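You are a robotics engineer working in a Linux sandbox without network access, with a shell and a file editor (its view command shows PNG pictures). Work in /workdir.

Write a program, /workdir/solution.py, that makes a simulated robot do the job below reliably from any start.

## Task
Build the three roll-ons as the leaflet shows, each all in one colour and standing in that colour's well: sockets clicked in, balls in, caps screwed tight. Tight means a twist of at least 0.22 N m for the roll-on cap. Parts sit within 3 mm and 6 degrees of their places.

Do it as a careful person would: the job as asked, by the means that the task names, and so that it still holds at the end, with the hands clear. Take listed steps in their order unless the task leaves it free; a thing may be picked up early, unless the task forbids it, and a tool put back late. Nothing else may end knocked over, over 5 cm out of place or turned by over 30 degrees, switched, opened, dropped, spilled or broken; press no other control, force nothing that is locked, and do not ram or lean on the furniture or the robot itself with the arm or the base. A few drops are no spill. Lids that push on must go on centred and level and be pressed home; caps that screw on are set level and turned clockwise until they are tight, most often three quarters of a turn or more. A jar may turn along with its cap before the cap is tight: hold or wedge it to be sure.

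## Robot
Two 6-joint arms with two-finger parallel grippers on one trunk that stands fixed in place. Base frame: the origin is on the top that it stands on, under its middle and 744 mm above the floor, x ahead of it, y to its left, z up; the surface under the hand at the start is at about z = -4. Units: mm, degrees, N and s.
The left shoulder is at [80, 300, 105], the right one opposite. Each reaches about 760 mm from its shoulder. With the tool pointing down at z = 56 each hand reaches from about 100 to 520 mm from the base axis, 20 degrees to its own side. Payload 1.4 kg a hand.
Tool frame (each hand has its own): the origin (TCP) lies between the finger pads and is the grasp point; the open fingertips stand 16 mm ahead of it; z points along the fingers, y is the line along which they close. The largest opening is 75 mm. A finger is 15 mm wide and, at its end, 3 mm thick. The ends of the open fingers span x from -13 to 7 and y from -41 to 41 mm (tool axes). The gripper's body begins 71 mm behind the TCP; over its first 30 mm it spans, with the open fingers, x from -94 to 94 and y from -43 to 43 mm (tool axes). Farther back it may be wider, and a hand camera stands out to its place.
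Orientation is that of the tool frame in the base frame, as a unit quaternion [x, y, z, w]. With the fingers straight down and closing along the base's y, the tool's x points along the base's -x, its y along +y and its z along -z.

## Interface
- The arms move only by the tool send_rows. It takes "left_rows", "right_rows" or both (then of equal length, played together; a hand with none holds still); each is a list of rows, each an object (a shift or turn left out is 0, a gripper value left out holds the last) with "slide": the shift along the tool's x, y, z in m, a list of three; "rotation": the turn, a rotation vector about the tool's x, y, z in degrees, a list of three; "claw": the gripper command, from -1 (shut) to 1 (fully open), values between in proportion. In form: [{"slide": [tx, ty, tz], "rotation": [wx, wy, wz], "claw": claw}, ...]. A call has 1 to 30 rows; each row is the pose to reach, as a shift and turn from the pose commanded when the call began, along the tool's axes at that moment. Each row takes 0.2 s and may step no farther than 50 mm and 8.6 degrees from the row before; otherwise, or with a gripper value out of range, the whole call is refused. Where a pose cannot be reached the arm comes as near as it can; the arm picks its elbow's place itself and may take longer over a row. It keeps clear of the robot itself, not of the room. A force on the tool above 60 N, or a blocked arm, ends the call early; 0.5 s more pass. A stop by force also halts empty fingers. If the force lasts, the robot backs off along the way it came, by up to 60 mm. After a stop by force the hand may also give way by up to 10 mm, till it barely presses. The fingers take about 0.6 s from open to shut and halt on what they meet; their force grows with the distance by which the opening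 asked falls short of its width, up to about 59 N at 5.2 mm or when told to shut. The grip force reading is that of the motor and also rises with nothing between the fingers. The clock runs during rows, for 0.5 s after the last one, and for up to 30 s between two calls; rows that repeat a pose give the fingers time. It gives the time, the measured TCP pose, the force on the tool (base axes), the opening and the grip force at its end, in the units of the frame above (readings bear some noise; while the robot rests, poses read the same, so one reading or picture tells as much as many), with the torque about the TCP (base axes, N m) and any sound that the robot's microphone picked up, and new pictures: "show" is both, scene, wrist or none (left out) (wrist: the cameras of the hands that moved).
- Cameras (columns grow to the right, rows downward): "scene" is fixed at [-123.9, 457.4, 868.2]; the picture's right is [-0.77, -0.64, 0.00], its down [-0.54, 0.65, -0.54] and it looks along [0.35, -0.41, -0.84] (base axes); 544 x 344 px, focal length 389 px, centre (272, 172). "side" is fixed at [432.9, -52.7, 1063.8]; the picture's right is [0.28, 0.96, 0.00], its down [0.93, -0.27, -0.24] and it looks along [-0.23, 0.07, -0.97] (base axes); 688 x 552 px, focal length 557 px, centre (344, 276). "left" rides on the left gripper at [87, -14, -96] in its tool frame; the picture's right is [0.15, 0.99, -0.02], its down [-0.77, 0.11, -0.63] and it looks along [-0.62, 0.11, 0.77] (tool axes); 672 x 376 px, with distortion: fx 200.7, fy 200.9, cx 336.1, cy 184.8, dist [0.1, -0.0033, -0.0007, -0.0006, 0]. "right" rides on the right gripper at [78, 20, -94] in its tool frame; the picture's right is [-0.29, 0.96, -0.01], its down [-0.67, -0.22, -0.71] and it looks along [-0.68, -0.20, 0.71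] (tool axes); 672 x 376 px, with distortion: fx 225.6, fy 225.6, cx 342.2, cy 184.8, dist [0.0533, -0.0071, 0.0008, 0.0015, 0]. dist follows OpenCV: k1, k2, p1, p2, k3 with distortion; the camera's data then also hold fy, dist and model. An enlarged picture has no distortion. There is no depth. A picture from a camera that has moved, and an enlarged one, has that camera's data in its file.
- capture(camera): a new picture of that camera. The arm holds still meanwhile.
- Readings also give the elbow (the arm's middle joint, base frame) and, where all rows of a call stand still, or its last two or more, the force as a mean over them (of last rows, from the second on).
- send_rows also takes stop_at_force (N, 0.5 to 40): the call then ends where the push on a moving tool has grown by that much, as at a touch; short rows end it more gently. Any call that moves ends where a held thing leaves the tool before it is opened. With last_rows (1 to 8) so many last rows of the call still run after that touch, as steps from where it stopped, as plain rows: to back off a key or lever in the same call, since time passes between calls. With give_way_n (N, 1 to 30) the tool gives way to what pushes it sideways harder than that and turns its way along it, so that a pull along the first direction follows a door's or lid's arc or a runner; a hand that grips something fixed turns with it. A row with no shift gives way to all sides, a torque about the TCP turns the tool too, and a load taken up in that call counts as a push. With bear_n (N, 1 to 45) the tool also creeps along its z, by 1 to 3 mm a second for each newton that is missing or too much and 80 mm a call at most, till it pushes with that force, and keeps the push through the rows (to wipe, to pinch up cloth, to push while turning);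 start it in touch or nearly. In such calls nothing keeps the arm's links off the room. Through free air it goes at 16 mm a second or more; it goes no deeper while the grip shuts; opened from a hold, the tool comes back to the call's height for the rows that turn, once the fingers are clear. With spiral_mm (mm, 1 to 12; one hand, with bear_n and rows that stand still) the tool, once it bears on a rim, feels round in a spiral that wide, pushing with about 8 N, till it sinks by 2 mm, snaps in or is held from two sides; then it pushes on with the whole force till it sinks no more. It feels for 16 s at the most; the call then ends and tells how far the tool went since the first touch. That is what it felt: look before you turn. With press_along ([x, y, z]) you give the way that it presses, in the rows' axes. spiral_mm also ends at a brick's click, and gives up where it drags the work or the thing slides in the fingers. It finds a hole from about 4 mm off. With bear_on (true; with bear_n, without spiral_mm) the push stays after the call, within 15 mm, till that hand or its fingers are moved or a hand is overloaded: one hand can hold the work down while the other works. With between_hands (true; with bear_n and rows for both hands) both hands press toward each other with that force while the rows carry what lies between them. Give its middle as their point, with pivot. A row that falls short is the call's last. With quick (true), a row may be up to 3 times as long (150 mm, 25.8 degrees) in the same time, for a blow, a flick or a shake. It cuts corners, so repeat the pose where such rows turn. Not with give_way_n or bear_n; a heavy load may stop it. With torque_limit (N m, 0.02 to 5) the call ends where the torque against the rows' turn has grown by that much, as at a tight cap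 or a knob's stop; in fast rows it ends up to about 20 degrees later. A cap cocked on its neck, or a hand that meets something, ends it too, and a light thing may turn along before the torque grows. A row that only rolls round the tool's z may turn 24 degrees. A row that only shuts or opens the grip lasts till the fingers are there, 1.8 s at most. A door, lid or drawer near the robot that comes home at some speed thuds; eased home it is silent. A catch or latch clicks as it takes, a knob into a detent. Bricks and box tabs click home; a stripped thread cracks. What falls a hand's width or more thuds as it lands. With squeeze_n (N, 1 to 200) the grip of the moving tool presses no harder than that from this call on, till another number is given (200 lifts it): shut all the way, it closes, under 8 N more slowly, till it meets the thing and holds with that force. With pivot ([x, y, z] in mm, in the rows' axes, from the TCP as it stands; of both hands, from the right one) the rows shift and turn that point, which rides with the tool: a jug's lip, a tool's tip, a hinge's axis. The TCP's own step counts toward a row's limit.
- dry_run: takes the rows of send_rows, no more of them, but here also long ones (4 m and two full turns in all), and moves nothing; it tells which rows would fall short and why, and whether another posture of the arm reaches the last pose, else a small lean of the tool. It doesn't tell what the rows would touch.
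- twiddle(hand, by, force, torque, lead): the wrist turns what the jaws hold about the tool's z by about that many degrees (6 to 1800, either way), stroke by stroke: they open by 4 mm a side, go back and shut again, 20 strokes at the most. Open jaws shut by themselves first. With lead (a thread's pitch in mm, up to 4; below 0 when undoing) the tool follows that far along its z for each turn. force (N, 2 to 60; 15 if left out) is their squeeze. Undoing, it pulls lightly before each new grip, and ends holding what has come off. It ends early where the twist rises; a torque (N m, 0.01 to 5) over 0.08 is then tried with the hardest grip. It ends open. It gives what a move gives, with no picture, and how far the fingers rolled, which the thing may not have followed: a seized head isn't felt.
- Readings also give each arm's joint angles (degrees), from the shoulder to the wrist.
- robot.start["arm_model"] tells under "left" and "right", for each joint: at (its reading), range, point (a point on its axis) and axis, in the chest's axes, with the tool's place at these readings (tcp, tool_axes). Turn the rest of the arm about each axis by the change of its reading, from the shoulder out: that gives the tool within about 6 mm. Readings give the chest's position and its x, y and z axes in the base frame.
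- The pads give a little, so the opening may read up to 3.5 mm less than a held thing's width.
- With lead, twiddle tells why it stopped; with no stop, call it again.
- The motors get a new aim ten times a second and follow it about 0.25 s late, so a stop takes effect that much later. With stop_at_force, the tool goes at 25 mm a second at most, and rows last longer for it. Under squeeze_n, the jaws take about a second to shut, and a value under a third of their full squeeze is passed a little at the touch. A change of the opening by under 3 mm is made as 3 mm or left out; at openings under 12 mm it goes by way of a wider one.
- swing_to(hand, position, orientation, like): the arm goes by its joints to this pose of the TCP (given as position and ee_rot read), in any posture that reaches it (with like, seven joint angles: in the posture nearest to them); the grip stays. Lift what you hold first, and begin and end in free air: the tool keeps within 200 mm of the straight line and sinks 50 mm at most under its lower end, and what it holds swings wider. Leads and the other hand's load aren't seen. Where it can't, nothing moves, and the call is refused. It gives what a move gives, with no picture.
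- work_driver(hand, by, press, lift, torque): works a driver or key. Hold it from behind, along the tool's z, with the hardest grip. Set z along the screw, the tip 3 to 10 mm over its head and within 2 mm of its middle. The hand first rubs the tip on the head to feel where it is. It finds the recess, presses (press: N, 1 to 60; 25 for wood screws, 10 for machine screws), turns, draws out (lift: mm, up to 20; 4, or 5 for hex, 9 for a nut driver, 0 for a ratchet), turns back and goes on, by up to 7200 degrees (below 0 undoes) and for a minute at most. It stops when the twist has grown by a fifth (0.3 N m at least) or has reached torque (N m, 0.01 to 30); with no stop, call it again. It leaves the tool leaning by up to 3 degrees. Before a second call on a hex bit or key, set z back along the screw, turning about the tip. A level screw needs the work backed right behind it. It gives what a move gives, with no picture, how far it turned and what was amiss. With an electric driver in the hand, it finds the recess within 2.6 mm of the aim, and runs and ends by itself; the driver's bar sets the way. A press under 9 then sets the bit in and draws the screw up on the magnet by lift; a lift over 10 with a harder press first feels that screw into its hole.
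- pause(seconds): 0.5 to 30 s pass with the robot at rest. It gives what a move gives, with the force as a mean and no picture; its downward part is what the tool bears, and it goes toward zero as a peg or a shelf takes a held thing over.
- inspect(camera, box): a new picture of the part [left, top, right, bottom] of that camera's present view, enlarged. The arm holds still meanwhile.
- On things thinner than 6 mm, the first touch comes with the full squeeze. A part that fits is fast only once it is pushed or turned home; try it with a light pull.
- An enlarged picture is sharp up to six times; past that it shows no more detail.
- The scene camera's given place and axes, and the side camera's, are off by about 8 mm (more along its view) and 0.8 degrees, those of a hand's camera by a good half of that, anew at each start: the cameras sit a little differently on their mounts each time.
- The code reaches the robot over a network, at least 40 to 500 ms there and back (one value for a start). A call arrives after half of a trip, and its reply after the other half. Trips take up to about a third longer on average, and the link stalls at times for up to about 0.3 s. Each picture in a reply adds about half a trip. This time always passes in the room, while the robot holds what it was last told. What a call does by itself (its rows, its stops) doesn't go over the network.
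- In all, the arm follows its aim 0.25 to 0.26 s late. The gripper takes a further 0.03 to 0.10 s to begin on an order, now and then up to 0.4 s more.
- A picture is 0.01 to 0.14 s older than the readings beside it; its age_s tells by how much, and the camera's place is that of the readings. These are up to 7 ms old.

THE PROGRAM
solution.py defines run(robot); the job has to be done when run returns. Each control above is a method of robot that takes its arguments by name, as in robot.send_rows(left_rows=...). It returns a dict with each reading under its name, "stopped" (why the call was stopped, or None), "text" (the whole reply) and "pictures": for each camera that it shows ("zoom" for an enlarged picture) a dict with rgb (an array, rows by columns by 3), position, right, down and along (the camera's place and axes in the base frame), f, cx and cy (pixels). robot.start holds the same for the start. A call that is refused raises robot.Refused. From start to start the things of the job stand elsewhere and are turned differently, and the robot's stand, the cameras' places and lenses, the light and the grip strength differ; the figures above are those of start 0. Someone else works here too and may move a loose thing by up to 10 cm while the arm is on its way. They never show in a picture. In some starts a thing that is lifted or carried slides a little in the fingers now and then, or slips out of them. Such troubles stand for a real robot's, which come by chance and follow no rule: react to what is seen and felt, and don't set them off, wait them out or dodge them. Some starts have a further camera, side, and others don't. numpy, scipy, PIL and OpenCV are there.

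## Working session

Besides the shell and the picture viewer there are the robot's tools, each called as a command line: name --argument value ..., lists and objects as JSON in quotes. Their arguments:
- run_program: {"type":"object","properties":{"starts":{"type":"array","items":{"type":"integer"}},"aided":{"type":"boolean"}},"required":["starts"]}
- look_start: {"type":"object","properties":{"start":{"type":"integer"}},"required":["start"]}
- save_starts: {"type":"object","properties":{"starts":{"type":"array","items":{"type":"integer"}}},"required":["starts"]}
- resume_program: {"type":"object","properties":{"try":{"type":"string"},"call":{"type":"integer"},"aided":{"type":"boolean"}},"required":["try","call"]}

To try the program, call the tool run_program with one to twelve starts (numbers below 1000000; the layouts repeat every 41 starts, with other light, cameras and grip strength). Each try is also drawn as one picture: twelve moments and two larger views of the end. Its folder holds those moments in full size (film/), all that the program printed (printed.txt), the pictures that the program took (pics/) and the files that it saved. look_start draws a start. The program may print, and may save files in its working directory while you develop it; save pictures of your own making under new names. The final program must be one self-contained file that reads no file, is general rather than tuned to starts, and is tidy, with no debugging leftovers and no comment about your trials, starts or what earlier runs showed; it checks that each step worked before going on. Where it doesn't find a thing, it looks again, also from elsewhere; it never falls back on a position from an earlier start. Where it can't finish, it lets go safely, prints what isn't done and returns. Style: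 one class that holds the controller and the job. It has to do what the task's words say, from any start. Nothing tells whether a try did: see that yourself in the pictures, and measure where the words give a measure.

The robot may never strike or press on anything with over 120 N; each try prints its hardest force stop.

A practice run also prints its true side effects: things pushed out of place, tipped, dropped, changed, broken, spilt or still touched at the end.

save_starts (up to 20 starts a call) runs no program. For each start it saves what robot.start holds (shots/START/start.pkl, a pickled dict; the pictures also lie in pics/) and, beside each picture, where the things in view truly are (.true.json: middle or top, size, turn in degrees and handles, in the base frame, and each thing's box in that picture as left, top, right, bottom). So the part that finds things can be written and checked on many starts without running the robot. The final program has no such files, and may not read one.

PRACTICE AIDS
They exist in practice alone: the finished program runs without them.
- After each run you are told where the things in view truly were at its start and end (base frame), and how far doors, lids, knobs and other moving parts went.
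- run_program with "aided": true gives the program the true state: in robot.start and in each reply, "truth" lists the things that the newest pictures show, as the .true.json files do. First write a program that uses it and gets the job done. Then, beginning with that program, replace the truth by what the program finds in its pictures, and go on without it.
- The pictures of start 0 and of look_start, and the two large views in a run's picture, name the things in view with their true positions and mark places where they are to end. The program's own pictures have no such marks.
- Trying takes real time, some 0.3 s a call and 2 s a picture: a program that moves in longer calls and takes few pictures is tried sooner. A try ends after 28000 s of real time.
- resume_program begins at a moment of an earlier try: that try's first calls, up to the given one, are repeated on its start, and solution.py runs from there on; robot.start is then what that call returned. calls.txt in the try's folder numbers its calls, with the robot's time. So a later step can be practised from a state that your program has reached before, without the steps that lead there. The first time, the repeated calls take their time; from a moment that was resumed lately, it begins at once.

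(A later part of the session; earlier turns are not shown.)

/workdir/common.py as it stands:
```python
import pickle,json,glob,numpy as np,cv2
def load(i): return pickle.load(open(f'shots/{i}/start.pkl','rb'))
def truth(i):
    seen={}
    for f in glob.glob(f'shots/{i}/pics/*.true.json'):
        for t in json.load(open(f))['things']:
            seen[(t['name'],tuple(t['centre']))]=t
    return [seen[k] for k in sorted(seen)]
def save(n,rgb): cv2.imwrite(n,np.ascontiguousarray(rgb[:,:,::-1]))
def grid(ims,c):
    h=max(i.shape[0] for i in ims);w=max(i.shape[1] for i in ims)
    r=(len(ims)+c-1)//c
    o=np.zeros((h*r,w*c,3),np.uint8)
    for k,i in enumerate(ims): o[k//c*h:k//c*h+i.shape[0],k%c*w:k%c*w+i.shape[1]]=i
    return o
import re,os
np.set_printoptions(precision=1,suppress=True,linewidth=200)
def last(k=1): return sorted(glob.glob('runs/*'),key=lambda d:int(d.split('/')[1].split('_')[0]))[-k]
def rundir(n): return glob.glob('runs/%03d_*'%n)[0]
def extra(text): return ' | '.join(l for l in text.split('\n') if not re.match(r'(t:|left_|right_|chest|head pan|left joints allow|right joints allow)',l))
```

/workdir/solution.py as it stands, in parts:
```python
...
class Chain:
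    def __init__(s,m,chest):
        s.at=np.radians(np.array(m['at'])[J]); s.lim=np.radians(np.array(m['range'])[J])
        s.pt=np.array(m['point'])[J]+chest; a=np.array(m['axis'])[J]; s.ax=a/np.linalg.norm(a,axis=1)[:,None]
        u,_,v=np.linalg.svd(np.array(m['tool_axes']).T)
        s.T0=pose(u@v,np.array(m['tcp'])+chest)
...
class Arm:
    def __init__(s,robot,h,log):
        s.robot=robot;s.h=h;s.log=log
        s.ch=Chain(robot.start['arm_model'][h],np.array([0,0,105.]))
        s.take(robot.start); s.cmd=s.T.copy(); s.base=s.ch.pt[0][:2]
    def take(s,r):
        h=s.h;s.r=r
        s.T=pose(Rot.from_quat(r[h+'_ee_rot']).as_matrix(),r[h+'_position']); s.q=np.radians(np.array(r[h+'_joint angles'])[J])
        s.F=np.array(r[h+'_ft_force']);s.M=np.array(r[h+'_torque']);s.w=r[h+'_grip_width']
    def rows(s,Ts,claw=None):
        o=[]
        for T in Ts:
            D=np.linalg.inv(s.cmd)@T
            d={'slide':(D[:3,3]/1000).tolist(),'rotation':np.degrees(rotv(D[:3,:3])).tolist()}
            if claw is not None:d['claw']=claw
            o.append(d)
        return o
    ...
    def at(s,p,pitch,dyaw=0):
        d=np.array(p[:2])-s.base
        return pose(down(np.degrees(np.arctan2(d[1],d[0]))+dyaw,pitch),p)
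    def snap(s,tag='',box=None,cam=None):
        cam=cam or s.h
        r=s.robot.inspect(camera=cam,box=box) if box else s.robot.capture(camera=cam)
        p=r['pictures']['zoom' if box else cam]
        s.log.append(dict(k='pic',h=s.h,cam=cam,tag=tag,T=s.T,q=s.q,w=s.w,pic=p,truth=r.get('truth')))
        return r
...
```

```bash
cd /workdir; python3 -c "
from common import *
rows=[]
for i in range(40):
    T=truth(i);g=lambda n:[t for t in T if n in t['name']]
    h=g('holder')[0];l=g('leaflet')[0];a=np.radians(h['yaw']);s=h['size'][0]/245
    W=np.array([h['centre'][:2]+k*80.9*s*np.array([np.cos(a),np.sin(a)]) for k in(-1,0,1)])
    b=np.radians(l['yaw']+90);n=np.array([np.cos(b),np.sin(b)]);foot=l['centre'][:2]@n-96.5
    P=np.array([t['centre'][:2] for t in g('bottle')+g('cap')]);lat=abs((P-l['centre'][:2])@[-n[1],n[0]])-210
    dp=np.hypot(np.maximum(lat,0),np.maximum(foot-P@n,0)).min()
    rl=np.linalg.norm(W-[60,300],axis=1);rr=np.linalg.norm(W-[60,-300],axis=1)
    A=np.array([t['centre'][:2] for t in g('bottle')+g('cap')+g('ball')]);D=np.linalg.norm(A[:,None]-A,axis=2)+999*np.eye(len(A))
    print(i,'foot',int(foot),'yaw',int(l['yaw']+90),'dy',int(l['centre'][1]-h['centre'][1]),'well',int((foot-W@n).min()),'part',int(dp),'rl',rl.astype(int),'rr',rr.astype(int),'gap',int(D.min()))
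    z0=h['foot_top_z'][0];bt=g('bottle')[0]
    rows.append([s,bt['size'][0]/s,bt['size'][2]/s,g('cap')[0]['size'][2]/s,g('socket')[0]['size'][2]/s,g('roller')[0]['size'][0]/s,h['size'][2]/s,bt['foot_top_z'][0]-z0,g('roller')[0]['foot_top_z'][0]-z0,g('tray')[0]['foot_top_z'][1]-z0,z0])
np.set_printoptions(precision=2);rows=np.array(rows);print(rows.mean(0),rows.std(0),rows.min(0),rows.max(0),sep='\n')
"
```

```text
0 foot 514 yaw -1 dy 25 well 96 part 120 rl [318 396 476] rr [423 432 457] gap 57
1 foot 505 yaw 5 dy 25 well 79 part 92 rl [418 384 361] rr [526 461 397] gap 61
2 foot 577 yaw 2 dy -24 well 182 part 179 rl [577 509 447] rr [366 398 443] gap 71
3 foot 506 yaw -1 dy -64 well 108 part 138 rl [464 415 373] rr [439 484 534] gap 72
4 foot 489 yaw 6 dy -46 well 85 part 142 rl [390 426 471] rr [340 391 448] gap 65
5 foot 538 yaw 5 dy -15 well 201 part 133 rl [494 426 364] rr [349 395 452] gap 59
6 foot 537 yaw -3 dy -21 well 156 part 107 rl [378 435 497] rr [462 418 383] gap 63
7 foot 481 yaw 3 dy 57 well 171 part 118 rl [322 315 325] rr [460 391 324] gap 65
8 foot 523 yaw -2 dy -58 well 167 part 132 rl [423 386 364] rr [336 413 492] gap 60
9 foot 549 yaw -7 dy -16 well 152 part 129 rl [398 391 399] rr [391 469 547] gap 66
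10 foot 556 yaw 5 dy 1 well 172 part 129 rl [328 405 482] rr [428 414 413] gap 65
11 foot 542 yaw -7 dy -34 well 101 part 123 rl [464 447 442] rr [433 500 569] gap 62
12 foot 545 yaw 1 dy -69 well 136 part 158 rl [406 372 351] rr [522 453 387] gap 67
13 foot 498 yaw 6 dy 55 well 110 part 96 rl [465 441 428] rr [431 363 297] gap 73
14 foot 568 yaw 8 dy 36 well 131 part 69 rl [396 372 362] rr [568 494 420] gap 64
15 foot 499 yaw -5 dy 38 well 97 part 129 rl [413 347 290] rr [519 466 423] gap 57
16 foot 518 yaw 4 dy 12 well 127 part 147 rl [355 377 415] rr [551 474 400] gap 68
17 foot 531 yaw -4 dy -52 well 146 part 146 rl [390 383 391] rr [366 441 516] gap 57
18 foot 568 yaw 0 dy 5 well 138 part 135 rl [296 351 414] rr [452 499 554] gap 51
19 foot 543 yaw 0 dy 15 well 90 part 82 rl [491 415 339] rr [496 481 477] gap 60
20 foot 576 yaw -4 dy 33 well 108 part 183 rl [336 394 457] rr [484 532 585] gap 69
21 foot 523 yaw -2 dy 73 well 67 part 79 rl [556 519 490] rr [444 376 310] gap 51
22 foot 563 yaw 3 dy -63 well 82 part 131 rl [439 438 451] rr [444 519 594] gap 64
23 foot 512 yaw -3 dy -14 well 179 part 148 rl [408 463 523] rr [402 344 294] gap 74
24 foot 512 yaw 2 dy -9 well 132 part 112 rl [453 380 308] rr [425 413 415] gap 52
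25 foot 513 yaw 7 dy 13 well 105 part 121 rl [347 380 425] rr [583 517 456] gap 69Traceback (most recent call last):
  File "<string>", line 6, in <module>
    h=g('holder')[0];l=g('leaflet')[0];a=np.radians(h['yaw']);s=h['size'][0]/245
                       ~~~~~~~~~~~~^^^
IndexError: list index out of range
```

```bash
mkdir -p /workdir/src; cd /workdir/src; df -h /workdir | tail -1; cat > a_head.py <<'E'
"""Builds three roll-ons in the leaflet's order: bottles, sockets, balls, caps.

The hand cameras match the parts' outlines to their known shapes. One Kalman filter holds the
parts' places, their common size and each arm's error, so every picture also calibrates the arm.
The arms are driven joint by joint, with offsets for friction and for the force that is wanted.
Lengths are in mm, angles in radians, forces in N and torques in N m.
"""
from types import SimpleNamespace as Record

import cv2
import numpy as np
from numpy.linalg import inv, norm
from scipy.spatial.transform import Rotation

DEG = np.pi / 180
UP = np.array([0.0, 0.0, 1.0])
JOINTS = [0, 1, 3, 4, 5, 6]
STIFFNESS = np.array([80.0, 80.0, 80.0, 10.0, 10.0, 10.0])
DRAG = np.array([0.25, 0.7, 0.6, 0.5, 0.35, 0.45]) * DEG
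COLOURS = ("pink", "green", "blue")
TRAY_FLOOR = 4.3

# Half sections at size 1: radius, height, and whether the face up to the next corner is coloured.
SHAPES = {
    "well": np.array([(39, 26.9, 0), (33.95, 26.9, 1), (33.95, 28.9, 1), (25.8, 28.9, 1),
                      (23.8, 26.9, 1), (23.8, 8.3, 0), (0, 8.3, 0)]),
    "bottle": np.array([(0, 0, 1), (22.4, 0, 1), (23.2, 0.8, 1), (23.2, 26.1, 0), (23.2, 49.6, 1),
                        (23.2, 53.15, 1), (20.65, 56.85, 1), (20.65, 69.15, 1), (20.4, 69.4, 1),
                        (0, 69.4, 1)]),
    "socket": np.array([(11.7, 0, 1), (16.4, 0, 1), (16.85, 0.45, 1), (16.85, 8, 1), (20.5, 8, 1),
                        (20.5, 24.55, 1), (20.05, 25, 1), (17.6, 25, 1), (17.6, 16, 1),
                        (11.7, 3, 1), (11.7, 0, 1), (11.8, 0, 1)]),
    "ball": np.array([(17 * np.sin(a), 17 - 17 * np.cos(a), 1) for a in np.linspace(0, np.pi, 17)]),
    "cap": np.array([(0, 0, 1), (24.8, 0, 1), (24.8, 32, 1), (23.7, 32.5, 1), (23.7, 38.8, 1),
                     (19.5, 44.5, 1), (11, 47.4, 1), (0, 48, 1)]),
}
RADIUS = {kind: shape[shape[:, 2] > 0, 0].max() for kind, shape in SHAPES.items()}
HEIGHT = {kind: shape[:, 1].max() for kind, shape in SHAPES.items()}

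# For each part: what takes it, the height of its foot there when home and when it is just clear,
# the height at which it is gripped, how far ahead of the TCP that is, and the squeeze.
FITS = {
    "bottle": Record(on="well", seat=8.3, mouth=28.9, grip=43.0, ahead=4.0, squeeze=30),
    "socket": Record(on="bottle", seat=61.4, mouth=69.4, grip=19.0, ahead=9.0, squeeze=45),
    "ball": Record(on="socket", seat=5.0, mouth=25.0, grip=17.0, ahead=8.0, squeeze=20),
    "cap": Record(on="bottle", seat=56.0, mouth=101.0, grip=29.0, ahead=4.0, squeeze=30),
}


def unit(v):
    return v / np.maximum(norm(v, axis=-1, keepdims=True), 1e-12)


def turn(vector):
    return cv2.Rodrigues(np.array(vector, float))[0]


def turn_vector(matrix):
    return Rotation.from_matrix(matrix).as_rotvec()


def turn_between(a, b):
    """The smallest turn that takes the unit vector a to b."""
    axis = np.cross(a, b)
    return turn(unit(axis) * np.arctan2(norm(axis), a @ b))


def pose(rotation=np.eye(3), place=(0, 0, 0)):
    out = np.eye(4)
    out[:3, :3], out[:3, 3] = rotation, place
    return out


def raised(frame, height):
    return pose(place=UP * height) @ frame


def carry(frame, points):
    return np.asarray(points) @ frame[:3, :3].T + frame[:3, 3]


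def screws(axes, points):
    """Columns of (shift at the origin, turn) for unit turns about the given lines."""
    return np.vstack([np.cross(points, axes).T, axes.T])


def revolve(section, angles):
    radius, height = np.transpose(section)
    return np.c_[radius * np.cos(angles), radius * np.sin(angles), height + 0 * angles]


def outline(shape, eye, step):
    """Points, tangents and outward directions where a shape's colour ends, seen from eye."""
    edges = np.diff(shape[:, :2], axis=0)
    along = unit(edges)
    normal = np.c_[along[:, 1], -along[:, 0]]
    off, bearing = max(np.hypot(eye[0], eye[1]), 1e-6), np.arctan2(eye[1], eye[0])
    found = []
    for j, (radius, height, coloured) in enumerate(shape[:-1]):
        count = int(round(norm(edges[j]) / step))
        if coloured and count and normal[j, 0] > 1e-3:
            limb = (radius - normal[j, 1] * (eye[2] - height) / normal[j, 0]) / off
            if abs(limb) < 1:
                section = shape[j, :2] + np.outer((np.arange(count) + 0.5) / count, edges[j])
                for side in (-1, 1):
                    angles = np.full(count, bearing + side * np.arccos(limb))
                    found.append([revolve(v, angles) for v in (section, along[j], normal[j])])
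        if j == 0:
            continue
        angles = np.arange(0, 2 * np.pi, step / radius)
        before, after = (n[0] * (off * np.cos(angles - bearing) - radius) + n[1] * (eye[2] - height)
                         > 0 for n in normal[j - 1:j + 1])
        if coloured != shape[j - 1, 2]:
            angles, outward = angles[before & after], -along[j - 1] if coloured else along[j]
        elif coloured and along[j - 1] @ normal[j] > 0:
            angles, outward = angles[before != after], normal[j - 1] + normal[j]
        else:
            continue
        found.append([revolve(shape[j, :2], angles), revolve((1, 0), angles + np.pi / 2),
                      revolve(outward, angles)])
    return [np.vstack(column) for column in zip(*found)]


def first_hit(shape, eye, rays):
    """For each ray, the distance to a shape and whether the face that it meets is coloured."""
    (r0, z0, coloured), (r1, z1, _) = shape[:-1].T[:, :, None], shape[1:].T[:, :, None]
    z1 = np.where(z1 == z0, z0 + 0.02, z1)
    slope = (r1 - r0) / (z1 - z0)
    radius = r0 + slope * (eye[2] - z0)
    a = (rays[:, :2] ** 2).sum(1) - (slope * rays[:, 2]) ** 2
    b = rays[:, :2] @ eye[:2] - radius * slope * rays[:, 2]
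    with np.errstate(all="ignore"):
        root = np.sqrt(b * b - a * (eye[:2] @ eye[:2] - radius ** 2))
        far = np.array([-b - root, -b + root]) / a
        height = eye[2] + far * rays[:, 2]
        far = np.where((far > 0) & ((height - z0) * (height - z1) <= 0), far, np.inf).min(0)
    return far.min(0), coloured[far.argmin(0), 0] > 0


def hand_blocks(opening):
    """The fingers and the gripper's body as blocks of eight corners in the tool frame."""
    levels = [(16, -6, 5, 3), (0, -19, 7, 8), (-20, -38, 8, 15), (-44, -68, 9, 25),
              (-55, -94, 10, 27), (-71, -94, 10, 27)]
    blocks = []
    for side in (-1, 1):
        rings = [[(x, side * (opening / 2 + y), z) for x in (back, front) for y in (0, thick)]
                 for z, back, front, thick in levels]
        blocks += [a + b for a, b in zip(rings, rings[1:])]
    for xs, half, zs in (((-94, 10), 46, (-62, -100)), ((-78, -12), 33, (-100, -170))):
        blocks.append([(x, y, z) for z in zs for x in xs for y in (-half, half)])
    return np.array(blocks, float)


E
cat > b_arm.py <<'E'
class RollOnJob:
    """Controller and job. A step that goes wrong raises RuntimeError and is tried again."""

    def __init__(self, robot):
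        self.robot = robot
        self.state, self.cover = np.zeros(0), np.zeros((0, 0))
        self.size_at = self.unknowns([0.07], [0.94])[0]
        self.table_at = self.unknowns([6.0], [-4.0])[0]
        self.arms = [self.make_arm(name) for name in ("left", "right")]
        self.parts = [self.make_part(kind, "white" if kind == "ball" else colour)
                      for kind in SHAPES for colour in COLOURS]
        self.leaflet = None
        self.heard = ""
        self.read(robot.start)
        for arm in self.arms:
            arm.aim = self.forward(arm, arm.q)[0]
            arm.view = self.make_view(robot.start["pictures"][arm.name])
            arm.mount = inv(arm.aim) @ arm.view.pose
            tool, moves = self.frame(arm)
            rows = moves[:3] + np.cross(moves[3:].T, tool[:3, 3]).T
            self.state, self.cover = self.weigh(self.state, rows / 5, np.zeros(3))

    # ---- What is known about the arms and the parts ----

    def unknowns(self, spreads, values=0.0):
        """Adds unknowns to the filter and returns their indices."""
        count, new = len(self.state), len(spreads)
        self.state = np.r_[self.state, np.zeros(new) + values]
        self.cover = np.diag(np.r_[np.diag(self.cover), np.square(spreads)])
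        return count + np.arange(new)

    def forget(self, at, spreads, values=0.0):
        self.state[at] = values
        self.cover[at, :] = self.cover[:, at] = 0
        self.doubt(at, spreads)

    def doubt(self, at, spreads):
        self.cover[at, at] += np.square(spreads)

    def weigh(self, prior, rows, errors):
        """One step of the iterated filter, for errors and their rows in units of their noise."""
        weight = rows.T @ rows
        cover = np.linalg.solve(np.eye(len(prior)) + self.cover @ weight, self.cover)
        cover = (cover + cover.T) / 2
        return prior + cover @ (weight @ (self.state - prior) - rows.T @ errors), cover

    @property
    def size(self):
        return self.state[self.size_at]

    @property
    def table(self):
        return self.state[self.table_at]

    def make_arm(self, name):
        model, chest = self.robot.start["arm_model"][name], self.robot.start["chest position"]
        axes = Rotation.from_matrix(np.transpose(model["tool_axes"])).as_matrix()
        arm = Record(name=name, zero=np.array(model["at"])[JOINTS] * DEG,
                     limits=np.array(model["range"])[JOINTS].T * DEG,
                     points=np.array(model["point"])[JOINTS] + chest,
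                     axes=unit(np.array(model["axis"])[JOINTS]),
                     tool=pose(axes, np.add(model["tcp"], chest)),
                     bias=np.zeros(6), drag=DRAG.copy(), way=np.zeros(6), play=np.zeros(6))
        square = np.array([0, 20, 80, 80, 90, 0]) * DEG
        arm.tool, arm.axes, arm.points = self.forward(arm, square)
        arm.zero = square
        arm.side = np.sign(arm.points[0, 1])
        arm.base_at = self.unknowns([15, 15, 8, 0.8 * DEG, 0.8 * DEG, 0])
        # Each joint's error: constant, by weight, by angle and by the side of its play.
        arm.joints_at = self.unknowns(DEG * np.r_[0.6, 1, 1, 4, 3, 4, 0, 0.2, 0.3, 0.5, 0.5, 0.3,
                                                  [0.4] * 6, [0.12] * 6]).reshape(4, 6)
        arm.rest_at = self.unknowns([0] * 6)
        arm.mount_at = self.unknowns([4, 4, 7] + [0.5 * DEG] * 3)
        return arm

    def make_part(self, kind, colour):
        """A part is on nothing (not found), on "table", on an arm or on another part."""
        return Record(kind=kind, colour=colour, number=len(self.state), on=None, lie=np.eye(3),
                      seen=False, at=self.unknowns([0] * 6))

    def part(self, kind, colour):
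        return next(p for p in self.parts if p.kind == kind and p.colour == colour)

    def held(self, arm):
        return next((p for p in self.parts if p.on is arm), None)

    def stack(self, part):
        """A part and all that sits on it."""
        return [part] + [q for p in self.parts if p.on is part for q in self.stack(p)]

    def shifted(self, frame, moves, at):
        """A frame moved by six of the unknowns, and how it moves with all of them."""
        out = frame @ pose(turn(self.state[at[3:]]), self.state[at[:3]])
        moves[:3, at[:3]] += frame[:3, :3]
        moves[:, at[3:]] += screws(frame[:3, :3].T, out[:3, 3])
        return out, moves

    def frame(self, thing, q=None):
        """The true pose of a tool or a part, and how it moves with the unknowns."""
        if thing not in self.arms:
            frame, moves = self.shifted(*self.seat(thing.kind, thing.on), thing.at)
            return frame @ pose(thing.lie), moves
        q = thing.q if q is None else q
        tool, axes, points = self.forward(thing, q)
        middles = np.array([points[0], (points[1] + points[2]) / 2, (points[2] + points[3]) / 2,
                            points[4], points[5], carry(tool, (-40, 0, -100))])
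        weights = np.triu(np.tile([0, 14, 10, 4.5, 4, 7], (6, 1))) / 1000
        levers = weights @ middles - weights.sum(1)[:, None] * points
        causes = np.array([np.ones(6), np.cross(levers, axes)[:, 2], q - thing.zero, thing.play])
        base, moves = self.shifted(pose(place=points[0]), np.zeros((6, len(self.state))),
                                   thing.base_at)
        base = base @ pose(place=-points[0])
        tool, axes, points = self.forward(thing, q + (causes * self.state[thing.joints_at]).sum(0))
        moves[:, thing.joints_at] = screws(axes @ base[:3, :3].T,
                                           carry(base, points))[:, None] * causes
        return self.shifted(base @ tool, moves, thing.rest_at)

    def seat(self, kind, on):
        """The pose from which a part's place counts, and how it moves with the unknowns."""
        if on in self.arms:
            return self.frame(on)
        if on == "table":
            moves = np.zeros((6, len(self.state)))
            moves[2, self.table_at] = 1
            return pose(place=UP * self.table), moves
        frame, moves = self.frame(on)
        moves[:3, self.size_at] += frame[:3, 2] * FITS[kind].seat
        return frame @ pose(place=UP * FITS[kind].seat * self.size), moves

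    def camera(self, arm):
        tool, moves = self.frame(arm)
        return self.shifted(tool @ arm.mount, moves, arm.mount_at)

    def where(self, thing, q=None):
        return self.frame(thing, q)[0]

    def middle(self, part):
        return carry(self.where(part), UP * HEIGHT[part.kind] * self.size / 2)

    def put(self, part, on, frame, spreads, tilt):
        """Notes that a part is now on something else, at about the given pose."""
        if part.kind == "ball":
            centre = UP * RADIUS["ball"] * self.size
            frame, tilt = pose(place=carry(frame, centre) - centre), 0
        local = inv(self.seat(part.kind, on)[0]) @ frame
        part.on, part.lie = on, local[:3, :3]
        self.forget(part.at, np.r_[spreads, [tilt * DEG] * 3], np.r_[local[:3, 3], 0, 0, 0])

    # ---- Kinematics ----

    @staticmethod
    def forward(arm, q):
        """The tool's pose and the joints' axes and points, as the motors have them."""
        chain, axes, points = np.eye(4), [], []
        for axis, point, angle in zip(arm.axes, arm.points, q - arm.zero):
            axes.append(chain[:3, :3] @ axis)
            points.append(carry(chain, point))
            rotation = turn(axis * angle)
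            chain = chain @ pose(rotation, point - rotation @ point)
        return chain @ arm.tool, np.array(axes), np.array(points)

    @staticmethod
    def backward(arm, goal):
        """The joint angles for a pose as the motors have it, or None if it is too far."""
        wrist = np.r_[arm.points[5, :2], arm.points[4, 2]]
        motion = goal @ inv(arm.tool)
        x, y, z = carry(motion, wrist) - arm.points[0]
        swing = np.arctan2(y, x)
        rest = turn(-swing * UP) @ motion[:3, :3]
        pitch, roll = np.arctan2(rest[0, 2], rest[2, 2]), np.arctan2(rest[1, 0], rest[1, 1])
        base, shoulder, elbow, fourth, wrist = (p[2] + 1j * p[0] for p in (*arm.points[:4], wrist))
        span = base + z + 1j * np.hypot(x, y) - (wrist - fourth) * np.exp(1j * pitch) - shoulder
        upper, fore = elbow - shoulder, fourth - elbow
        bend = (abs(span) ** 2 - abs(upper) ** 2 - abs(fore) ** 2) / (2 * abs(upper * fore))
        if abs(bend) > 0.95:
            return None
        third = np.arccos(bend) - np.angle(fore / upper)
        second = np.angle(span / (upper + fore * np.exp(1j * third)))
        angles = [swing, second, third, pitch - second - third,
                  -np.arcsin(np.clip(rest[1, 2], -1, 1)), roll]
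        return arm.zero + np.sign(arm.axes.sum(1)) * angles

    def solve(self, arm, goal, margin=1.5 * DEG, rounds=3):
        """The joint readings at which the tool truly has a pose, or None."""
        aim = goal
        q = self.backward(arm, aim)
        for _ in range(rounds):
            if q is not None:
                aim = aim @ inv(self.where(arm, q)) @ goal
                q = self.backward(arm, aim)
        if q is None or self.leeway(arm, q) < margin:
            return None
        return q

    @staticmethod
    def leeway(arm, q):
        """How far the joints are from their ends and the wrist from its dead point."""
        return min((q - arm.limits[0]).min(), (arm.limits[1] - q).min(),
                   72 * DEG - abs(q[4] - 90 * DEG))

    @staticmethod
    def bearing(arm, point):
        return np.arctan2(point[1] - arm.points[0, 1], point[0] - arm.points[0, 0])

    def attitude(self, arm, point, lean, roll):
        """Fingers down, leant away from the arm's base, then turned about the vertical."""
        heading = turn(UP * (self.bearing(arm, point) + roll))
        return heading @ turn((0, -lean, 0)) @ np.diag([-1.0, 1.0, -1.0])

    def solve_near(self, arm, goal):
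        """Like solve, but the tool leans outward and draws in as far as the reach demands."""
        heading = turn(UP * self.bearing(arm, goal[:3, 3]))
        for step in range(60):
            lean = turn(-heading[:, 1] * min(step, 25) * 2 * DEG)
            place = goal[:3, 3] - heading[:, 0] * max(step - 10, 0) * 4
            q = self.solve(arm, pose(lean @ goal[:3, :3], place), rounds=2)
            if q is not None:
                return q
        raise RuntimeError("a pose is out of reach")

    # ---- Moving ----

    def read(self, reply):
        self.heard += reply["text"]
        for arm in self.arms:
            q = np.array(reply[arm.name + "_joint angles"])[JOINTS] * DEG
            tool, axes, points = self.forward(arm, q)
            rows = np.cross(axes, tool[:3, 3] - points).T
            arm.q = q + rows.T @ np.linalg.solve(rows @ rows.T + 200 ** 2 * np.eye(3),
                                                 reply[arm.name + "_position"] - tool[:3, 3])
            arm.opening = reply[arm.name + "_grip_width"]
            arm.force = np.array(reply[arm.name + "_ft_force"])
            arm.torque = np.array(reply[arm.name + "_torque"])

    def anchor(self, arm):
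        """Sets the commanded pose, from which all rows count, to where the tool is."""
        arm.aim_q = np.clip(arm.q, arm.limits[0] + DEG, arm.limits[1] - DEG)
        arm.aim = self.forward(arm, arm.aim_q)[0]
        try:
            self.read(self.robot.swing_to(
                hand=arm.name, position=arm.aim[:3, 3].tolist(),
                orientation=Rotation.from_matrix(arm.aim[:3, :3]).as_quat().tolist(),
                like=np.insert(arm.q / DEG, 2, 0).tolist()))
        except self.robot.Refused:
            pass

    def divide(self, arm, path, step, angle):
        """The joint path after its first entry, in pieces of at most step and angle."""
        tools, out = [self.forward(arm, q)[0] for q in path], []
        for a, b, here, there in zip(path, path[1:], tools, tools[1:]):
            motion = inv(here) @ there
            count = max(norm(motion[:3, 3]) / step, norm(turn_vector(motion[:3, :3])) / angle,
                        np.abs(b - a).max() / (1.3 * angle))
            out += list(np.linspace(a, b, int(count) + 2)[1:])
        return out

    def command(self, arm, aims, opening=None, **options):
        """Sends the motors through the given joint aims."""
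        aims = [np.clip(q, arm.limits[0] + 0.5 * DEG, arm.limits[1] - 0.5 * DEG) for q in aims]
        aims = self.divide(arm, [arm.aim_q] + aims, 42, 7.5 * DEG)
        grip = {} if opening is None else {"claw": float(np.clip(opening / 37.5 - 1, -1, 1))}
        for first in range(0, len(aims), 30):
            rows, origin = [], inv(arm.aim)
            for q in aims[first:first + 30]:
                motion = origin @ self.forward(arm, q)[0]
                rows.append({"slide": (motion[:3, 3] / 1000).tolist(),
                             "rotation": (turn_vector(motion[:3, :3]) / DEG).tolist(), **grip})
            reply = self.robot.send_rows(**{arm.name + "_rows": rows}, **options)
            self.read(reply)
            arm.aim_q, arm.aim = q, self.forward(arm, q)[0]
            if reply["stopped"] or "out of reach" in reply["text"]:
                self.anchor(arm)
                raise RuntimeError(reply["stopped"] or "the arm fell short")

    def follow(self, arm, path, step=32, free=True, extra=0.0):
        """Moves along a joint path, leading each joint by its friction, which free moves teach."""
        start = last = arm.q
        aims = []
        for q in self.divide(arm, [start] + list(path), step, 6 * DEG):
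            arm.way = np.clip(arm.way + (q - last) / (0.05 * DEG), -1, 1)
            aims.append(q + arm.bias + arm.way * arm.drag + extra)
            last = q
        self.command(arm, aims + aims[-1:])
        far = np.abs(last - start) > 2 * DEG
        arm.play = np.where(far, arm.way, np.clip(arm.play + (arm.q - start) / (0.2 * DEG), -1, 1))
        if free:
            short = np.clip(last - arm.q, -DEG, DEG)
            if far.any():
                arm.bias += 0.8 * short
                arm.drag += 0.1 * arm.way * short + 0.1 * (DRAG - arm.drag)
            else:
                arm.bias += 0.4 * short
                arm.drag += 0.4 * arm.way * short
            arm.bias = np.clip(arm.bias, -2.5 * DEG, 2.5 * DEG)
            arm.drag = np.clip(arm.drag, 0.3 * DRAG, 2.2 * DRAG)

    def line(self, arm, goal, piece=10):
        """The joint path that takes the tool straight to a pose."""
        here = self.where(arm)
        shift, swing = goal[:3, 3] - here[:3, 3], turn_vector(goal[:3, :3] @ here[:3, :3].T)
        return [self.solve_near(arm, pose(turn(swing * t) @ here[:3, :3], here[:3, 3] + shift * t))
                for t in np.linspace(0, 1, int(norm(shift) / piece) + 2)[1:]]

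    def settle(self, arm, goal, within, tries=5):
        """Corrects the tool's pose till it is near enough; says whether it is."""
        for left in range(tries, -1, -1):
            here = self.where(arm)
            off = norm((goal[:3, 3] - here[:3, 3]) * (1, 1, 0.5))
            if off < within and norm(turn_vector(goal[:3, :3] @ here[:3, :3].T)) < DEG:
                return True
            if left:
                self.follow(arm, self.line(arm, goal))
        return False

    def grip(self, arm, opening, **options):
        self.command(arm, [arm.aim_q] * 2, opening, **options)

    def relax(self, arm):
        """Lets the arm stop pushing on whatever it touches."""
        arm.way = np.zeros(6)
        self.command(arm, list(np.linspace(arm.aim_q, arm.q + arm.bias, 4)[1:]))

    def climb(self, arm, q, floor):
        """The joint path from q straight up till the hand and its load are above a height."""
        tool, body, path = self.where(arm, q), self.hand_points(arm, 75, self.held(arm)), [q]
        for height in range(12, 240, 12):
            if carry(self.where(arm, path[-1]), body)[:, 2].min() >= floor:
                break
            path.append(self.solve_near(arm, raised(tool, height)))
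        return path[:-1:2] + path[-1:]

    def travel(self, arm, q, opening=None):
        """Goes up, across above all the parts, and down to the joint angles q."""
        tops = [self.middle(p)[2] + HEIGHT[p.kind] * self.size / 2
                for p in self.parts if p.on and p.on not in self.arms]
        floor = max(tops + [self.table + 78]) + 14
        body = self.hand_points(arm, 75, self.held(arm))
        for more in (0, 10, 20, 40):
            out, back = self.climb(arm, arm.q, floor + more), self.climb(arm, q, floor + more)
            if all(carry(self.where(arm, between), body)[:, 2].min() > floor - 4
                   for between in np.linspace(out[-1], back[-1], 9)):
                break
        if opening is not None and abs(opening - arm.opening) > 3:
            if len(out) > 1:
                self.follow(arm, out[1:])
            out = []
            self.grip(arm, opening)
        self.follow(arm, out[1:] + back[::-1])

    def park(self, arm):
        """Draws an arm back and turns it away from the holder."""
        wells = [self.middle(p) for p in self.parts if p.kind == "well" and p.on]
        away = max([arm.side * self.bearing(arm, well) + 45 * DEG for well in wells] + [0])
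        q = self.lookout(arm, arm.side * away, 160)
        if np.abs(q - arm.q).max() > 8 * DEG:
            self.travel(arm, q)

    def lookout(self, arm, bearing, distance, lean=0.0, roll=0.0, height=155):
        place = np.r_[arm.points[0, :2], self.table] + turn(UP * bearing) @ (distance, 0, height)
        return self.solve_near(arm, pose(self.attitude(arm, place, lean, roll), place))

E
cat > c_see.py <<'E'
    # ---- Seeing ----

    @staticmethod
    def make_view(picture):
        """A picture with its lens, its colours balanced, and how much of each colour it shows."""
        axes = np.transpose([picture["right"], picture["down"], picture["along"]])
        lens = np.array([[picture["f"], 0, picture["cx"] - 0.5],
                         [0, picture.get("fy", picture["f"]), picture["cy"] - 0.5], [0, 0, 1]])
        image = cv2.GaussianBlur(np.float32(picture["rgb"]), (0, 0), 0.7)
        some = image.reshape(-1, 3)[::11] + 1
        grey = np.vstack([some[some.min(1) > 0.68 * some.max(1)], np.ones(3)])
        image /= np.median(grey / grey.mean(1, keepdims=True), 0)
        red, green, blue = cv2.split(image)
        light = np.maximum(np.maximum(red, green), blue)
        tones = {"pink": red - green - np.maximum(green - blue, 0),
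                 "green": green - np.maximum(red, blue),
                 "blue": 0.85 * (blue - red - 2 * np.maximum(green - 0.75 * blue, 0))}
        tones = {colour: tone / (light + 12) for colour, tone in tones.items()}
        return Record(pose=pose(Rotation.from_matrix(axes).as_matrix(), picture["position"]),
                      lens=lens, warp=np.array(picture.get("dist", np.zeros(5)), float),
                      focal=picture["f"], image=image, light=light, tones=tones,
                      plain=np.max(list(tones.values()), 0) < 0.17,
                      corner=np.array(light.shape[::-1]) - 1)

    @staticmethod
    def project(view, points):
        """The pixels of points given in the camera's frame."""
        flat = np.clip(points[:, :2] / np.maximum(points[:, 2:], 1), -20, 20)
        (k1, k2, p1, p2, _), (x, y) = view.warp, np.clip(flat, -2, 2).T
        r2 = np.minimum(x * x + y * y, 4)
        flat = flat * (1 + k1 * r2 + k2 * r2 * r2)[:, None] + np.c_[
            2 * p1 * x * y + p2 * (r2 + 2 * x * x), p1 * (r2 + 2 * y * y) + 2 * p2 * x * y]
        return flat @ view.lens[:2, :2] + view.lens[:2, 2]

    @staticmethod
    def rays(view, pixels):
        flat = cv2.undistortPointsIter(np.float64(pixels).reshape(-1, 1, 2), view.lens, view.warp,
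                                       None, None, (cv2.TERM_CRITERIA_COUNT, 20, 0))[:, 0]
        return unit(np.c_[flat, np.ones(len(flat))])

    @staticmethod
    def in_sight(view, pixels):
        """Which pixels lie in the picture and not on a gripper."""
        column, row = np.clip(pixels.round(), 0, view.corner).astype(int).T
        return ((pixels > 4) & (pixels < view.corner - 4)).all(1) & ~view.hidden[row, column]

    def photograph(self, arm, subjects):
        """A view from a hand's camera, enlarged on the given parts if there are any."""
        box = None
        if subjects:
            cube = np.vstack([np.eye(3), -np.eye(3)]) * 42
            points = np.vstack([self.middle(p) + cube for p in subjects])
            pixels = self.project(arm.view, carry(inv(self.camera(arm)[0]), points))
            box = np.clip([pixels.min(0), pixels.max(0)], 0, arm.view.corner).astype(int)
        if box is not None and 20 < (box[1] - box[0]).min() and (
                box[1] - box[0] < 0.85 * arm.view.corner).all():
            picture = self.robot.inspect(camera=arm.name, box=box.ravel().tolist())
            view = self.make_view(picture["pictures"]["zoom"])
        else:
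            view = self.make_view(self.robot.capture(camera=arm.name)["pictures"][arm.name])
        view.pose = self.camera(arm)[0]
        hands = np.zeros(view.light.shape, np.uint8)
        for hand in self.arms:
            for block in carry(inv(view.pose) @ self.where(hand), hand_blocks(hand.opening)):
                if block[:, 2].min() > 0:
                    hull = cv2.convexHull(np.int32(self.project(view, block)))
                    cv2.fillConvexPoly(hands, hull, 1)
        near = cv2.distanceTransform(1 - hands, cv2.DIST_L2, 3) < view.focal * 0.03
        dark = np.uint8(near & view.plain & (view.light < 75))
        view.hidden = cv2.dilate(dark, np.ones((7, 7))) > 0
        return view

    def render(self, scene, rays):
        """For each ray, the index of the scene's part that it meets in its colour (-1: in
        another colour, -2: none). A scene lists (part, pose in the camera's frame)."""
        nearest, which = np.full(len(rays), np.inf), np.full(len(rays), -2)
        for index, (part, frame) in enumerate(scene):
            middle = carry(frame, UP * HEIGHT[part.kind] * self.size / 2)
            near = np.flatnonzero(middle @ middle - (rays @ middle) ** 2 < 46 ** 2)
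            if len(near):
                far, coloured = first_hit(SHAPES[part.kind], inv(frame)[:3, 3] / self.size,
                                          rays[near] @ frame[:3, :3])
                closer = far < nearest[near]
                nearest[near[closer]] = far[closer]
                which[near[closer]] = np.where(coloured[closer], index, -1)
        return which

    def trace(self, view, scene, index, reach):
        """Seeks a part's edges within reach of where the scene has them. Gives the outline's
        points in the part's frame, the planes through the camera in which they were found, and
        how many points should show."""
        part, frame = scene[index]
        eye = inv(frame)[:3, 3]
        pixel = norm(eye) / view.focal
        own, tangent, outward = outline(SHAPES[part.kind], eye / self.size, max(1.5, 1.5 * pixel))
        points = carry(frame, own * self.size)
        normal = unit(np.cross(points, tangent @ frame[:3, :3].T))
        normal *= np.sign((normal * (outward @ frame[:3, :3].T)).sum(1))[:, None]
        pixels = self.project(view, points)
        keep = (points[:, 2] > 0.45 * norm(points, axis=1)) & self.in_sight(view, pixels)
        if keep.sum() >= 5:
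            rays = np.vstack([points[keep] + off * normal[keep] for off in (-0.4, 0.4, 2)])
            met = self.render(scene, unit(rays)).reshape(3, -1)
            alike = np.array([p.colour == part.colour for p, _ in scene] + [False, False])
            keep[keep] = (met[0] == index) & ~alike[met[1]] & ~alike[met[2]]
        if keep.sum() < 5:
            return Record(part=part, points=np.zeros((0, 3)), planes=np.zeros((0, 3)), due=0,
                          pixel=pixel)
        own, points, normal, pixels = own[keep], points[keep], normal[keep], pixels[keep]
        along = unit(self.project(view, points + 0.1 * unit(np.cross(points, normal))) - pixels)
        across = along[:, ::-1] * (1, -1)
        span = np.ceil(max(2.5, reach / pixel))
        steps = np.arange(-span - 4, span + 4.1, 0.5)
        grid = np.float32(pixels[:, None] + steps[:, None] * across[:, None])
        colours = cv2.remap(view.image, grid, None, cv2.INTER_LINEAR, None, cv2.BORDER_REPLICATE)
        if part.colour == "white":
            level = np.log(colours + 10)
            drop = np.minimum(np.abs(level[:, 4:-12] - level[:, 12:-4]).max(2), 1)
            drop -= 2.5 * np.abs(level[:, :-16] - level[:, 3:-13]).max(2)
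            merged = 0
        else:
            tone = np.clip(cv2.remap(view.tones[part.colour], grid, None, cv2.INTER_LINEAR, None,
                                     cv2.BORDER_REPLICATE), 0, 0.4)
            drop, merged = tone[:, 3:-13] - tone[:, 13:-3], (tone.min(1) > 0.2).sum()
        drop = drop * (1 - 0.4 * (steps[8:-8] / (span + 1)) ** 2)
        best, found = drop.argmax(1), drop.max(1) > 0.12
        window = colours[np.arange(len(best))[:, None], best[:, None] + np.arange(17)]
        contrast = window[:, 1:4].mean(1) - window[:, -4:-1].mean(1)
        slope = -np.diff((window * contrast[:, None]).sum(2))
        slope = np.maximum(slope - 0.35 * slope.max(1, keepdims=True), 0) + 1e-9
        off = steps[best] + 0.25 + 0.5 * (slope @ np.arange(16)) / slope.sum(1)
        edge = pixels + off[:, None] * across
        found &= self.in_sight(view, edge)
        planes = unit(np.cross(self.rays(view, edge + along), self.rays(view, edge)))
        return Record(part=part, points=own[found], planes=planes[found],
                      due=len(own) - 0.5 * merged, pixel=pixel)

    def match(self, view, scene, members, reach, tilt=3 * DEG):
        """Moves the scene's parts with the given indices, as one, onto their edges."""
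        scene = list(scene)
        first, frame = scene[members[0]]
        centre = carry(frame, UP * HEIGHT[first.kind] * self.size / 2)
        prior = np.diag(1 / np.square([max(reach, 5)] * 3 + [tilt] * 3))
        motion = np.zeros(6)
        for reach in [reach] + list(np.geomspace(reach, 1.5, int(2 * np.log(reach)) + 1)):
            traces = [self.trace(view, scene, index, reach) for index in members]
            planes, due = np.vstack([t.planes for t in traces]), sum(t.due for t in traces)
            if len(planes) < 12:
                return Record(quality=0.0, due=due)
            noise = max(0.3 * reach, 0.6 * traces[0].pixel)
            for _ in range(4):
                points = np.vstack([carry(scene[index][1], t.points * self.size)
                                    for index, t in zip(members, traces)])
                errors = (points * planes).sum(1)
                rows = np.c_[planes, np.cross(points - centre, planes)]
                weighed = rows.T / (noise + errors ** 2 / (2 * noise)) ** 2 * 40 / len(errors)
                cover = inv(weighed @ rows + prior)
                step = -cover @ (weighed @ errors + prior @ motion)
                move = pose(turn(step[3:]), centre + step[:3]) @ pose(place=-centre)
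                motion, centre = motion + step, centre + step[:3]
                for index in members:
                    scene[index] = scene[index][0], move @ scene[index][1]
        quality = (np.abs(errors) < 0.35 + 0.5 * traces[0].pixel).sum() / due
        return Record(quality=quality, due=due, traces=traces, shift=motion[:3], centre=centre,
                      cover=cover[:3, :3], scene=scene)

    def fill(self, view, scene, members):
        """The share of some parts that is in sight, and the share of that in their colour."""
        shown = right = whole = 0
        for index in members:
            part, frame = scene[index]
            spots = np.random.default_rng(0).uniform((-1, -1, 0), (1, 1, 1), (300, 3))
            spots *= np.array([RADIUS[part.kind]] * 2 + [HEIGHT[part.kind]]) * self.size
            rays = unit(carry(frame, spots))
            whole += (self.render([scene[index]], rays) == 0).sum()
            rays = rays[(self.render(scene, rays) == index) & (rays[:, 2] > 0.45)]
            pixels = self.project(view, rays * 100)
            column, row = pixels[self.in_sight(view, pixels)].round().astype(int).T
            mask = view.plain if part.colour == "white" else view.tones[part.colour] > 0.14
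            shown, right = shown + len(row), right + mask[row, column].sum()
        return shown / max(whole, 1), right / max(shown, 1)

    def spots(self, view, colour):
        """Pixels in the middle of patches of a colour, the widest patches first."""
        if colour == "white":
            even = cv2.morphologyEx(view.light * view.plain, cv2.MORPH_OPEN, np.ones((5, 5)))
            masks = [even > level * np.percentile(view.light, 90) for level in (0.55, 0.7, 0.9)]
        else:
            masks = [view.tones[colour] > 0.17]
        found = []
        for mask in masks:
            mask = cv2.morphologyEx(np.uint8(mask), cv2.MORPH_OPEN, np.ones((2, 2)))
            for border in cv2.findContours(mask, cv2.RETR_EXTERNAL, cv2.CHAIN_APPROX_SIMPLE)[0]:
                if colour != "white":
                    cv2.drawContours(mask, [border], 0, 1, -1)
            width = cv2.distanceTransform(np.pad(mask, 1), cv2.DIST_L2, 5)[1:-1, 1:-1]
            peaks = (width >= cv2.dilate(width, np.ones((15, 15)))) & (width > view.focal / 45)
            for row, column in np.argwhere(peaks):
                found.append((width[row, column], np.array([column, row])))
        chosen = []
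        for width, pixel in sorted(found, key=lambda f: -f[0]):
            ray = view.pose[:3, :3] @ self.rays(view, pixel)[0]
            far = (self.table + 25 - view.pose[2, 3]) / min(ray[2], -1e-3)
            fits = 6 < width * far / view.focal < (34 if colour == "white" else 70)
            if far < 520 and fits and all(norm(pixel - p) > 0.8 * w for w, p in chosen):
                chosen.append((width, pixel))
        return [pixel for _, pixel in chosen]

    def scene(self, view, parts):
        return [(part, inv(view.pose) @ self.where(part)) for part in parts]

    def identify(self, view, known, pixel, choices):
        """The best match, if any is good, of one of some parts, standing at a pixel."""
        ray = view.pose[:3, :3] @ self.rays(view, pixel)[0]
        slack = 9 + 350 * np.sqrt(self.cover[self.size_at, self.size_at]) + 2 * view.doubt
        best = None
        for part in choices:
            was, part.on = part.on, "table"
            stack = [(p, inv(self.where(part)) @ self.where(p)) for p in self.stack(part)]
            part.on = was
            top = max(frame[2, 3] + HEIGHT[p.kind] * self.size for p, frame in stack)
            floor = self.table + (part.kind != "well") * TRAY_FLOOR
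            members = list(range(len(stack)))
            for share in (0.8, 0.3) if top > 55 else (0.5 if part.kind == "ball" else 0.7,):
                place = view.pose[:3, 3] + ray * (floor + share * top - view.pose[2, 3]) / ray[2]
                foot = inv(view.pose) @ pose(place=np.r_[place[:2], floor])
                fit = self.match(view, [(p, foot @ f) for p, f in stack] + known, members, 14)
                if fit.quality < (best.quality if best else 0.7) or fit.due < 30:
                    continue
                fit.part, fit.frame = part, view.pose @ fit.scene[0][1]
                shown, right = self.fill(view, fit.scene, members)
                if (abs(fit.frame[2, 3] - floor) < slack and right > 0.85
                        and shown > 0.6 / len(stack) and fit.frame[2, 2] > np.cos(13 * DEG)):
                    best = fit
        return best

    def discover(self, view, missing):
        """Looks for the missing parts in those patches of colour that nothing else explains."""
        traces = []
        for colour in sorted({part.colour for part in missing}):
            for pixel in self.spots(view, colour)[:12]:
                choices = list({p.kind: p for p in missing[::-1]
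                                if p.colour == colour and not p.seen}.values())
                gone = [p for lost in missing if not lost.seen for p in self.stack(lost)]
                known = self.scene(view, [p for p in self.placed() if p not in gone])
                around = pixel + view.focal / 70 * np.array([(0, 0), (1, 1), (1, -1), (-1, 1), (-1, -1)])
                alike = [entry for entry in known if entry[0].colour == colour]
                if not choices or (self.render(alike, self.rays(view, around)) > -2).any():
                    continue
                fit = self.identify(view, known, pixel, choices)
                if fit is None or any(norm((view.pose @ f - fit.frame)[:3, 3]) < 25
                                      for _, f in known):
                    continue
                well = fit.part.kind == "well"
                foot = np.r_[fit.frame[:2, 3], self.table + (0 if well else TRAY_FLOOR)]
                self.put(fit.part, "table", pose(place=foot),
                         (30, 30, 3 if fit.part.on and not well else 0.4), 0.2)
                for part in self.stack(fit.part):
                    part.seen = True
                traces += fit.traces
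        return traces

    def placed(self):
        """All parts whose place is known."""
        return [p for root in self.parts if root.on == "table" or root.on in self.arms
                for p in self.stack(root)]

    def spread(self, arm, part, point):
        """The covariance of a point of a part (or of the table), in a hand camera's frame."""
        camera, moves = self.camera(arm)
        moves = (self.frame(part) if part else self.seat("well", "table"))[1] - moves
        rows = camera[:3, :3].T @ (moves[:3] + np.cross(moves[3:].T, point).T)
        return rows @ self.cover @ rows.T

    def absorb(self, arm, prior, traces, widths):
        """Fits the unknowns to traced edges, ever less tolerant of stray ones."""
        cover = self.cover
        traces = [t for t in traces if len(t.points)]
        for width in widths if traces else ():
            camera, camera_moves = self.camera(arm)
            all_rows, all_errors = [], []
            for t in traces:
                frame, moves = self.frame(t.part)
                points, planes = carry(frame, t.points * self.size), t.planes @ camera[:3, :3].T
                errors = ((points - camera[:3, 3]) * planes).sum(1)
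                rows = np.c_[planes, np.cross(points, planes)] @ (moves - camera_moves)
                rows[:, self.size_at] += (t.points @ frame[:3, :3].T * planes).sum(1)
                noise = (0.07 + 0.25 * t.pixel) * (2 if t.part.kind == "ball" else 1)
                weight = min(1, 25 / len(errors)) ** 0.5 / noise / (1 + (errors / noise / width) ** 2)
                all_rows.append(rows * weight[:, None])
                all_errors.append(errors * weight)
            self.state, cover = self.weigh(prior, np.vstack(all_rows), np.concatenate(all_errors))
        return cover

    def look(self, arm, *subjects):
        """Takes a picture and learns from it. Afterwards part.seen tells what it showed."""
        self.forget(arm.rest_at, [0.6] * 3 + [0.15 * DEG] * 3)
        view = self.photograph(arm, subjects)
        ahead = carry(view.pose, (0, -80, 250))
        view.doubt = np.sqrt(view.pose[2, :3] @ self.spread(arm, None, ahead) @ view.pose[2, :3])
        placed = self.placed()
        scene, traces = self.scene(view, placed), []
        missing = [p for p in self.parts if p.on is None]
        for part in self.parts:
            part.seen = False
        for root in sorted((p for p in placed if p.on not in self.parts),
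                           key=lambda p: norm(self.middle(p) - view.pose[:3, 3])):
            members = [placed.index(p) for p in self.stack(root)]
            shown = self.fill(view, scene, members)[0]
            if shown < 0.15 or norm(self.middle(root) - view.pose[:3, 3]) > 480:
                continue
            spread = self.spread(arm, root, self.middle(root))
            reach = np.clip(2 * np.sqrt(np.trace(spread)), 5, 25)
            fit = self.match(view, scene, members, reach, (10 if root.on is arm else 3) * DEG)
            if fit.quality > 0.6 and fit.due > 20 and self.fill(view, fit.scene, members)[1] > 0.8:
                if fit.shift @ inv(spread + fit.cover + 0.1 * np.eye(3)) @ fit.shift > 14:
                    self.doubt(root.at[:2 if root.kind == "well" else 3], norm(fit.shift))
                scene = fit.scene
                traces += fit.traces
                for part in self.stack(root):
                    part.seen = True
            elif shown > 0.6 / len(members) and root.on == "table":
                missing.insert(0, root)
        prior = self.state.copy()
        self.absorb(arm, prior, traces, (300, 100, 20, 6))
        view.pose = self.camera(arm)[0]
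        before = self.state.copy()
        traces += self.discover(view, missing)
        prior = np.where(self.state == before, prior, self.state)
        self.absorb(arm, prior, traces, (300, 100, 20, 6))
        view.pose = self.camera(arm)[0]
        scene = self.scene(view, self.placed())
        traces = [self.trace(view, scene, index, 1.5) for index, (p, _) in enumerate(scene) if p.seen]
        self.cover = self.absorb(arm, prior, traces, (4, 3))
        view.pose, view.traces = self.camera(arm)[0], traces
        return view

E
cat > d_job.py <<'E'
    # ---- Finding the things ----

    def other(self, arm):
        return self.arms[arm is self.arms[0]]

    def survey(self):
        """Finds all parts, and calibrates each arm by viewing them in different postures."""
        for arm in self.arms:
            self.anchor(arm)
            self.travel(arm, self.lookout(arm, 0, 190), 75)
        for arm in self.arms:
            for bearing, distance, lean, roll in ((0, 190, 0, 0), (0, 300, 0, 0), (-10, 270, 0, -65),
                                                  (-42, 300, 0, 0), (-35, 300, 0, 70),
                                                  (-25, 260, 25, 45), (-42, 290, 28, 0)):
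                self.travel(arm, self.lookout(arm, arm.side * bearing * DEG, distance, lean * DEG,
                                              arm.side * roll * DEG, 125 if lean else 150))
                self.look(arm)
            self.park(arm)
        self.search([p for p in self.parts if p.on is None])

    def search(self, parts, near=None):
        """Looks about, first near a place, till the given parts are found."""
        posts = [(arm, arm.side * bearing * DEG, distance) for distance in (290, 170, 400)
                 for bearing in (-25, 25, -55, 0, 50, -80) for arm in self.arms]
        if near is not None:
            posts.sort(key=lambda post: norm(
                (post[0].points[0] + turn(UP * post[1])[:, 0] * (post[2] + 40) - near)[:2]))
        for arm, bearing, distance in posts:
            if all(p.on for p in parts):
                return
            self.park(self.other(arm))
            self.travel(arm, self.lookout(arm, bearing, distance))
            self.look(arm)
        if not all(p.on for p in parts):
            raise RuntimeError("not found: " + ", ".join(
                f"{p.colour} {p.kind}" for p in parts if not p.on))

    def refind(self, part):
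        place, part.on = self.middle(part), None
        self.search([part], place)

    # ---- Planning ----

    def hand_points(self, arm, opening, load=None):
        """Points on the gripper, its camera and its load, in the tool frame."""
        mix = np.array([[1, 0], [0.5, 0.5], [0, 1]])
        points = [(np.kron(np.kron(mix[:2], mix), mix) @ hand_blocks(opening)).reshape(-1, 3),
                  carry(arm.mount, [(x, y, z) for x in (-14, 14) for y in (-14, 14)
                                    for z in (-24, 2)])]
        if load:
            shape, angles = SHAPES[load.kind], np.arange(12) * np.pi / 6
            points += [carry(inv(self.where(arm)) @ self.where(load),
                             revolve(corner[:2] * self.size, angles)) for corner in shape]
        return np.vstack(points)

    def obstacles(self, *skipped):
        """A function that gives the least room between some points and the things around."""
        parts = [p for p in self.placed() if p not in skipped and p.on not in self.arms]
        middles = np.array([self.middle(p) for p in parts])[:, None]
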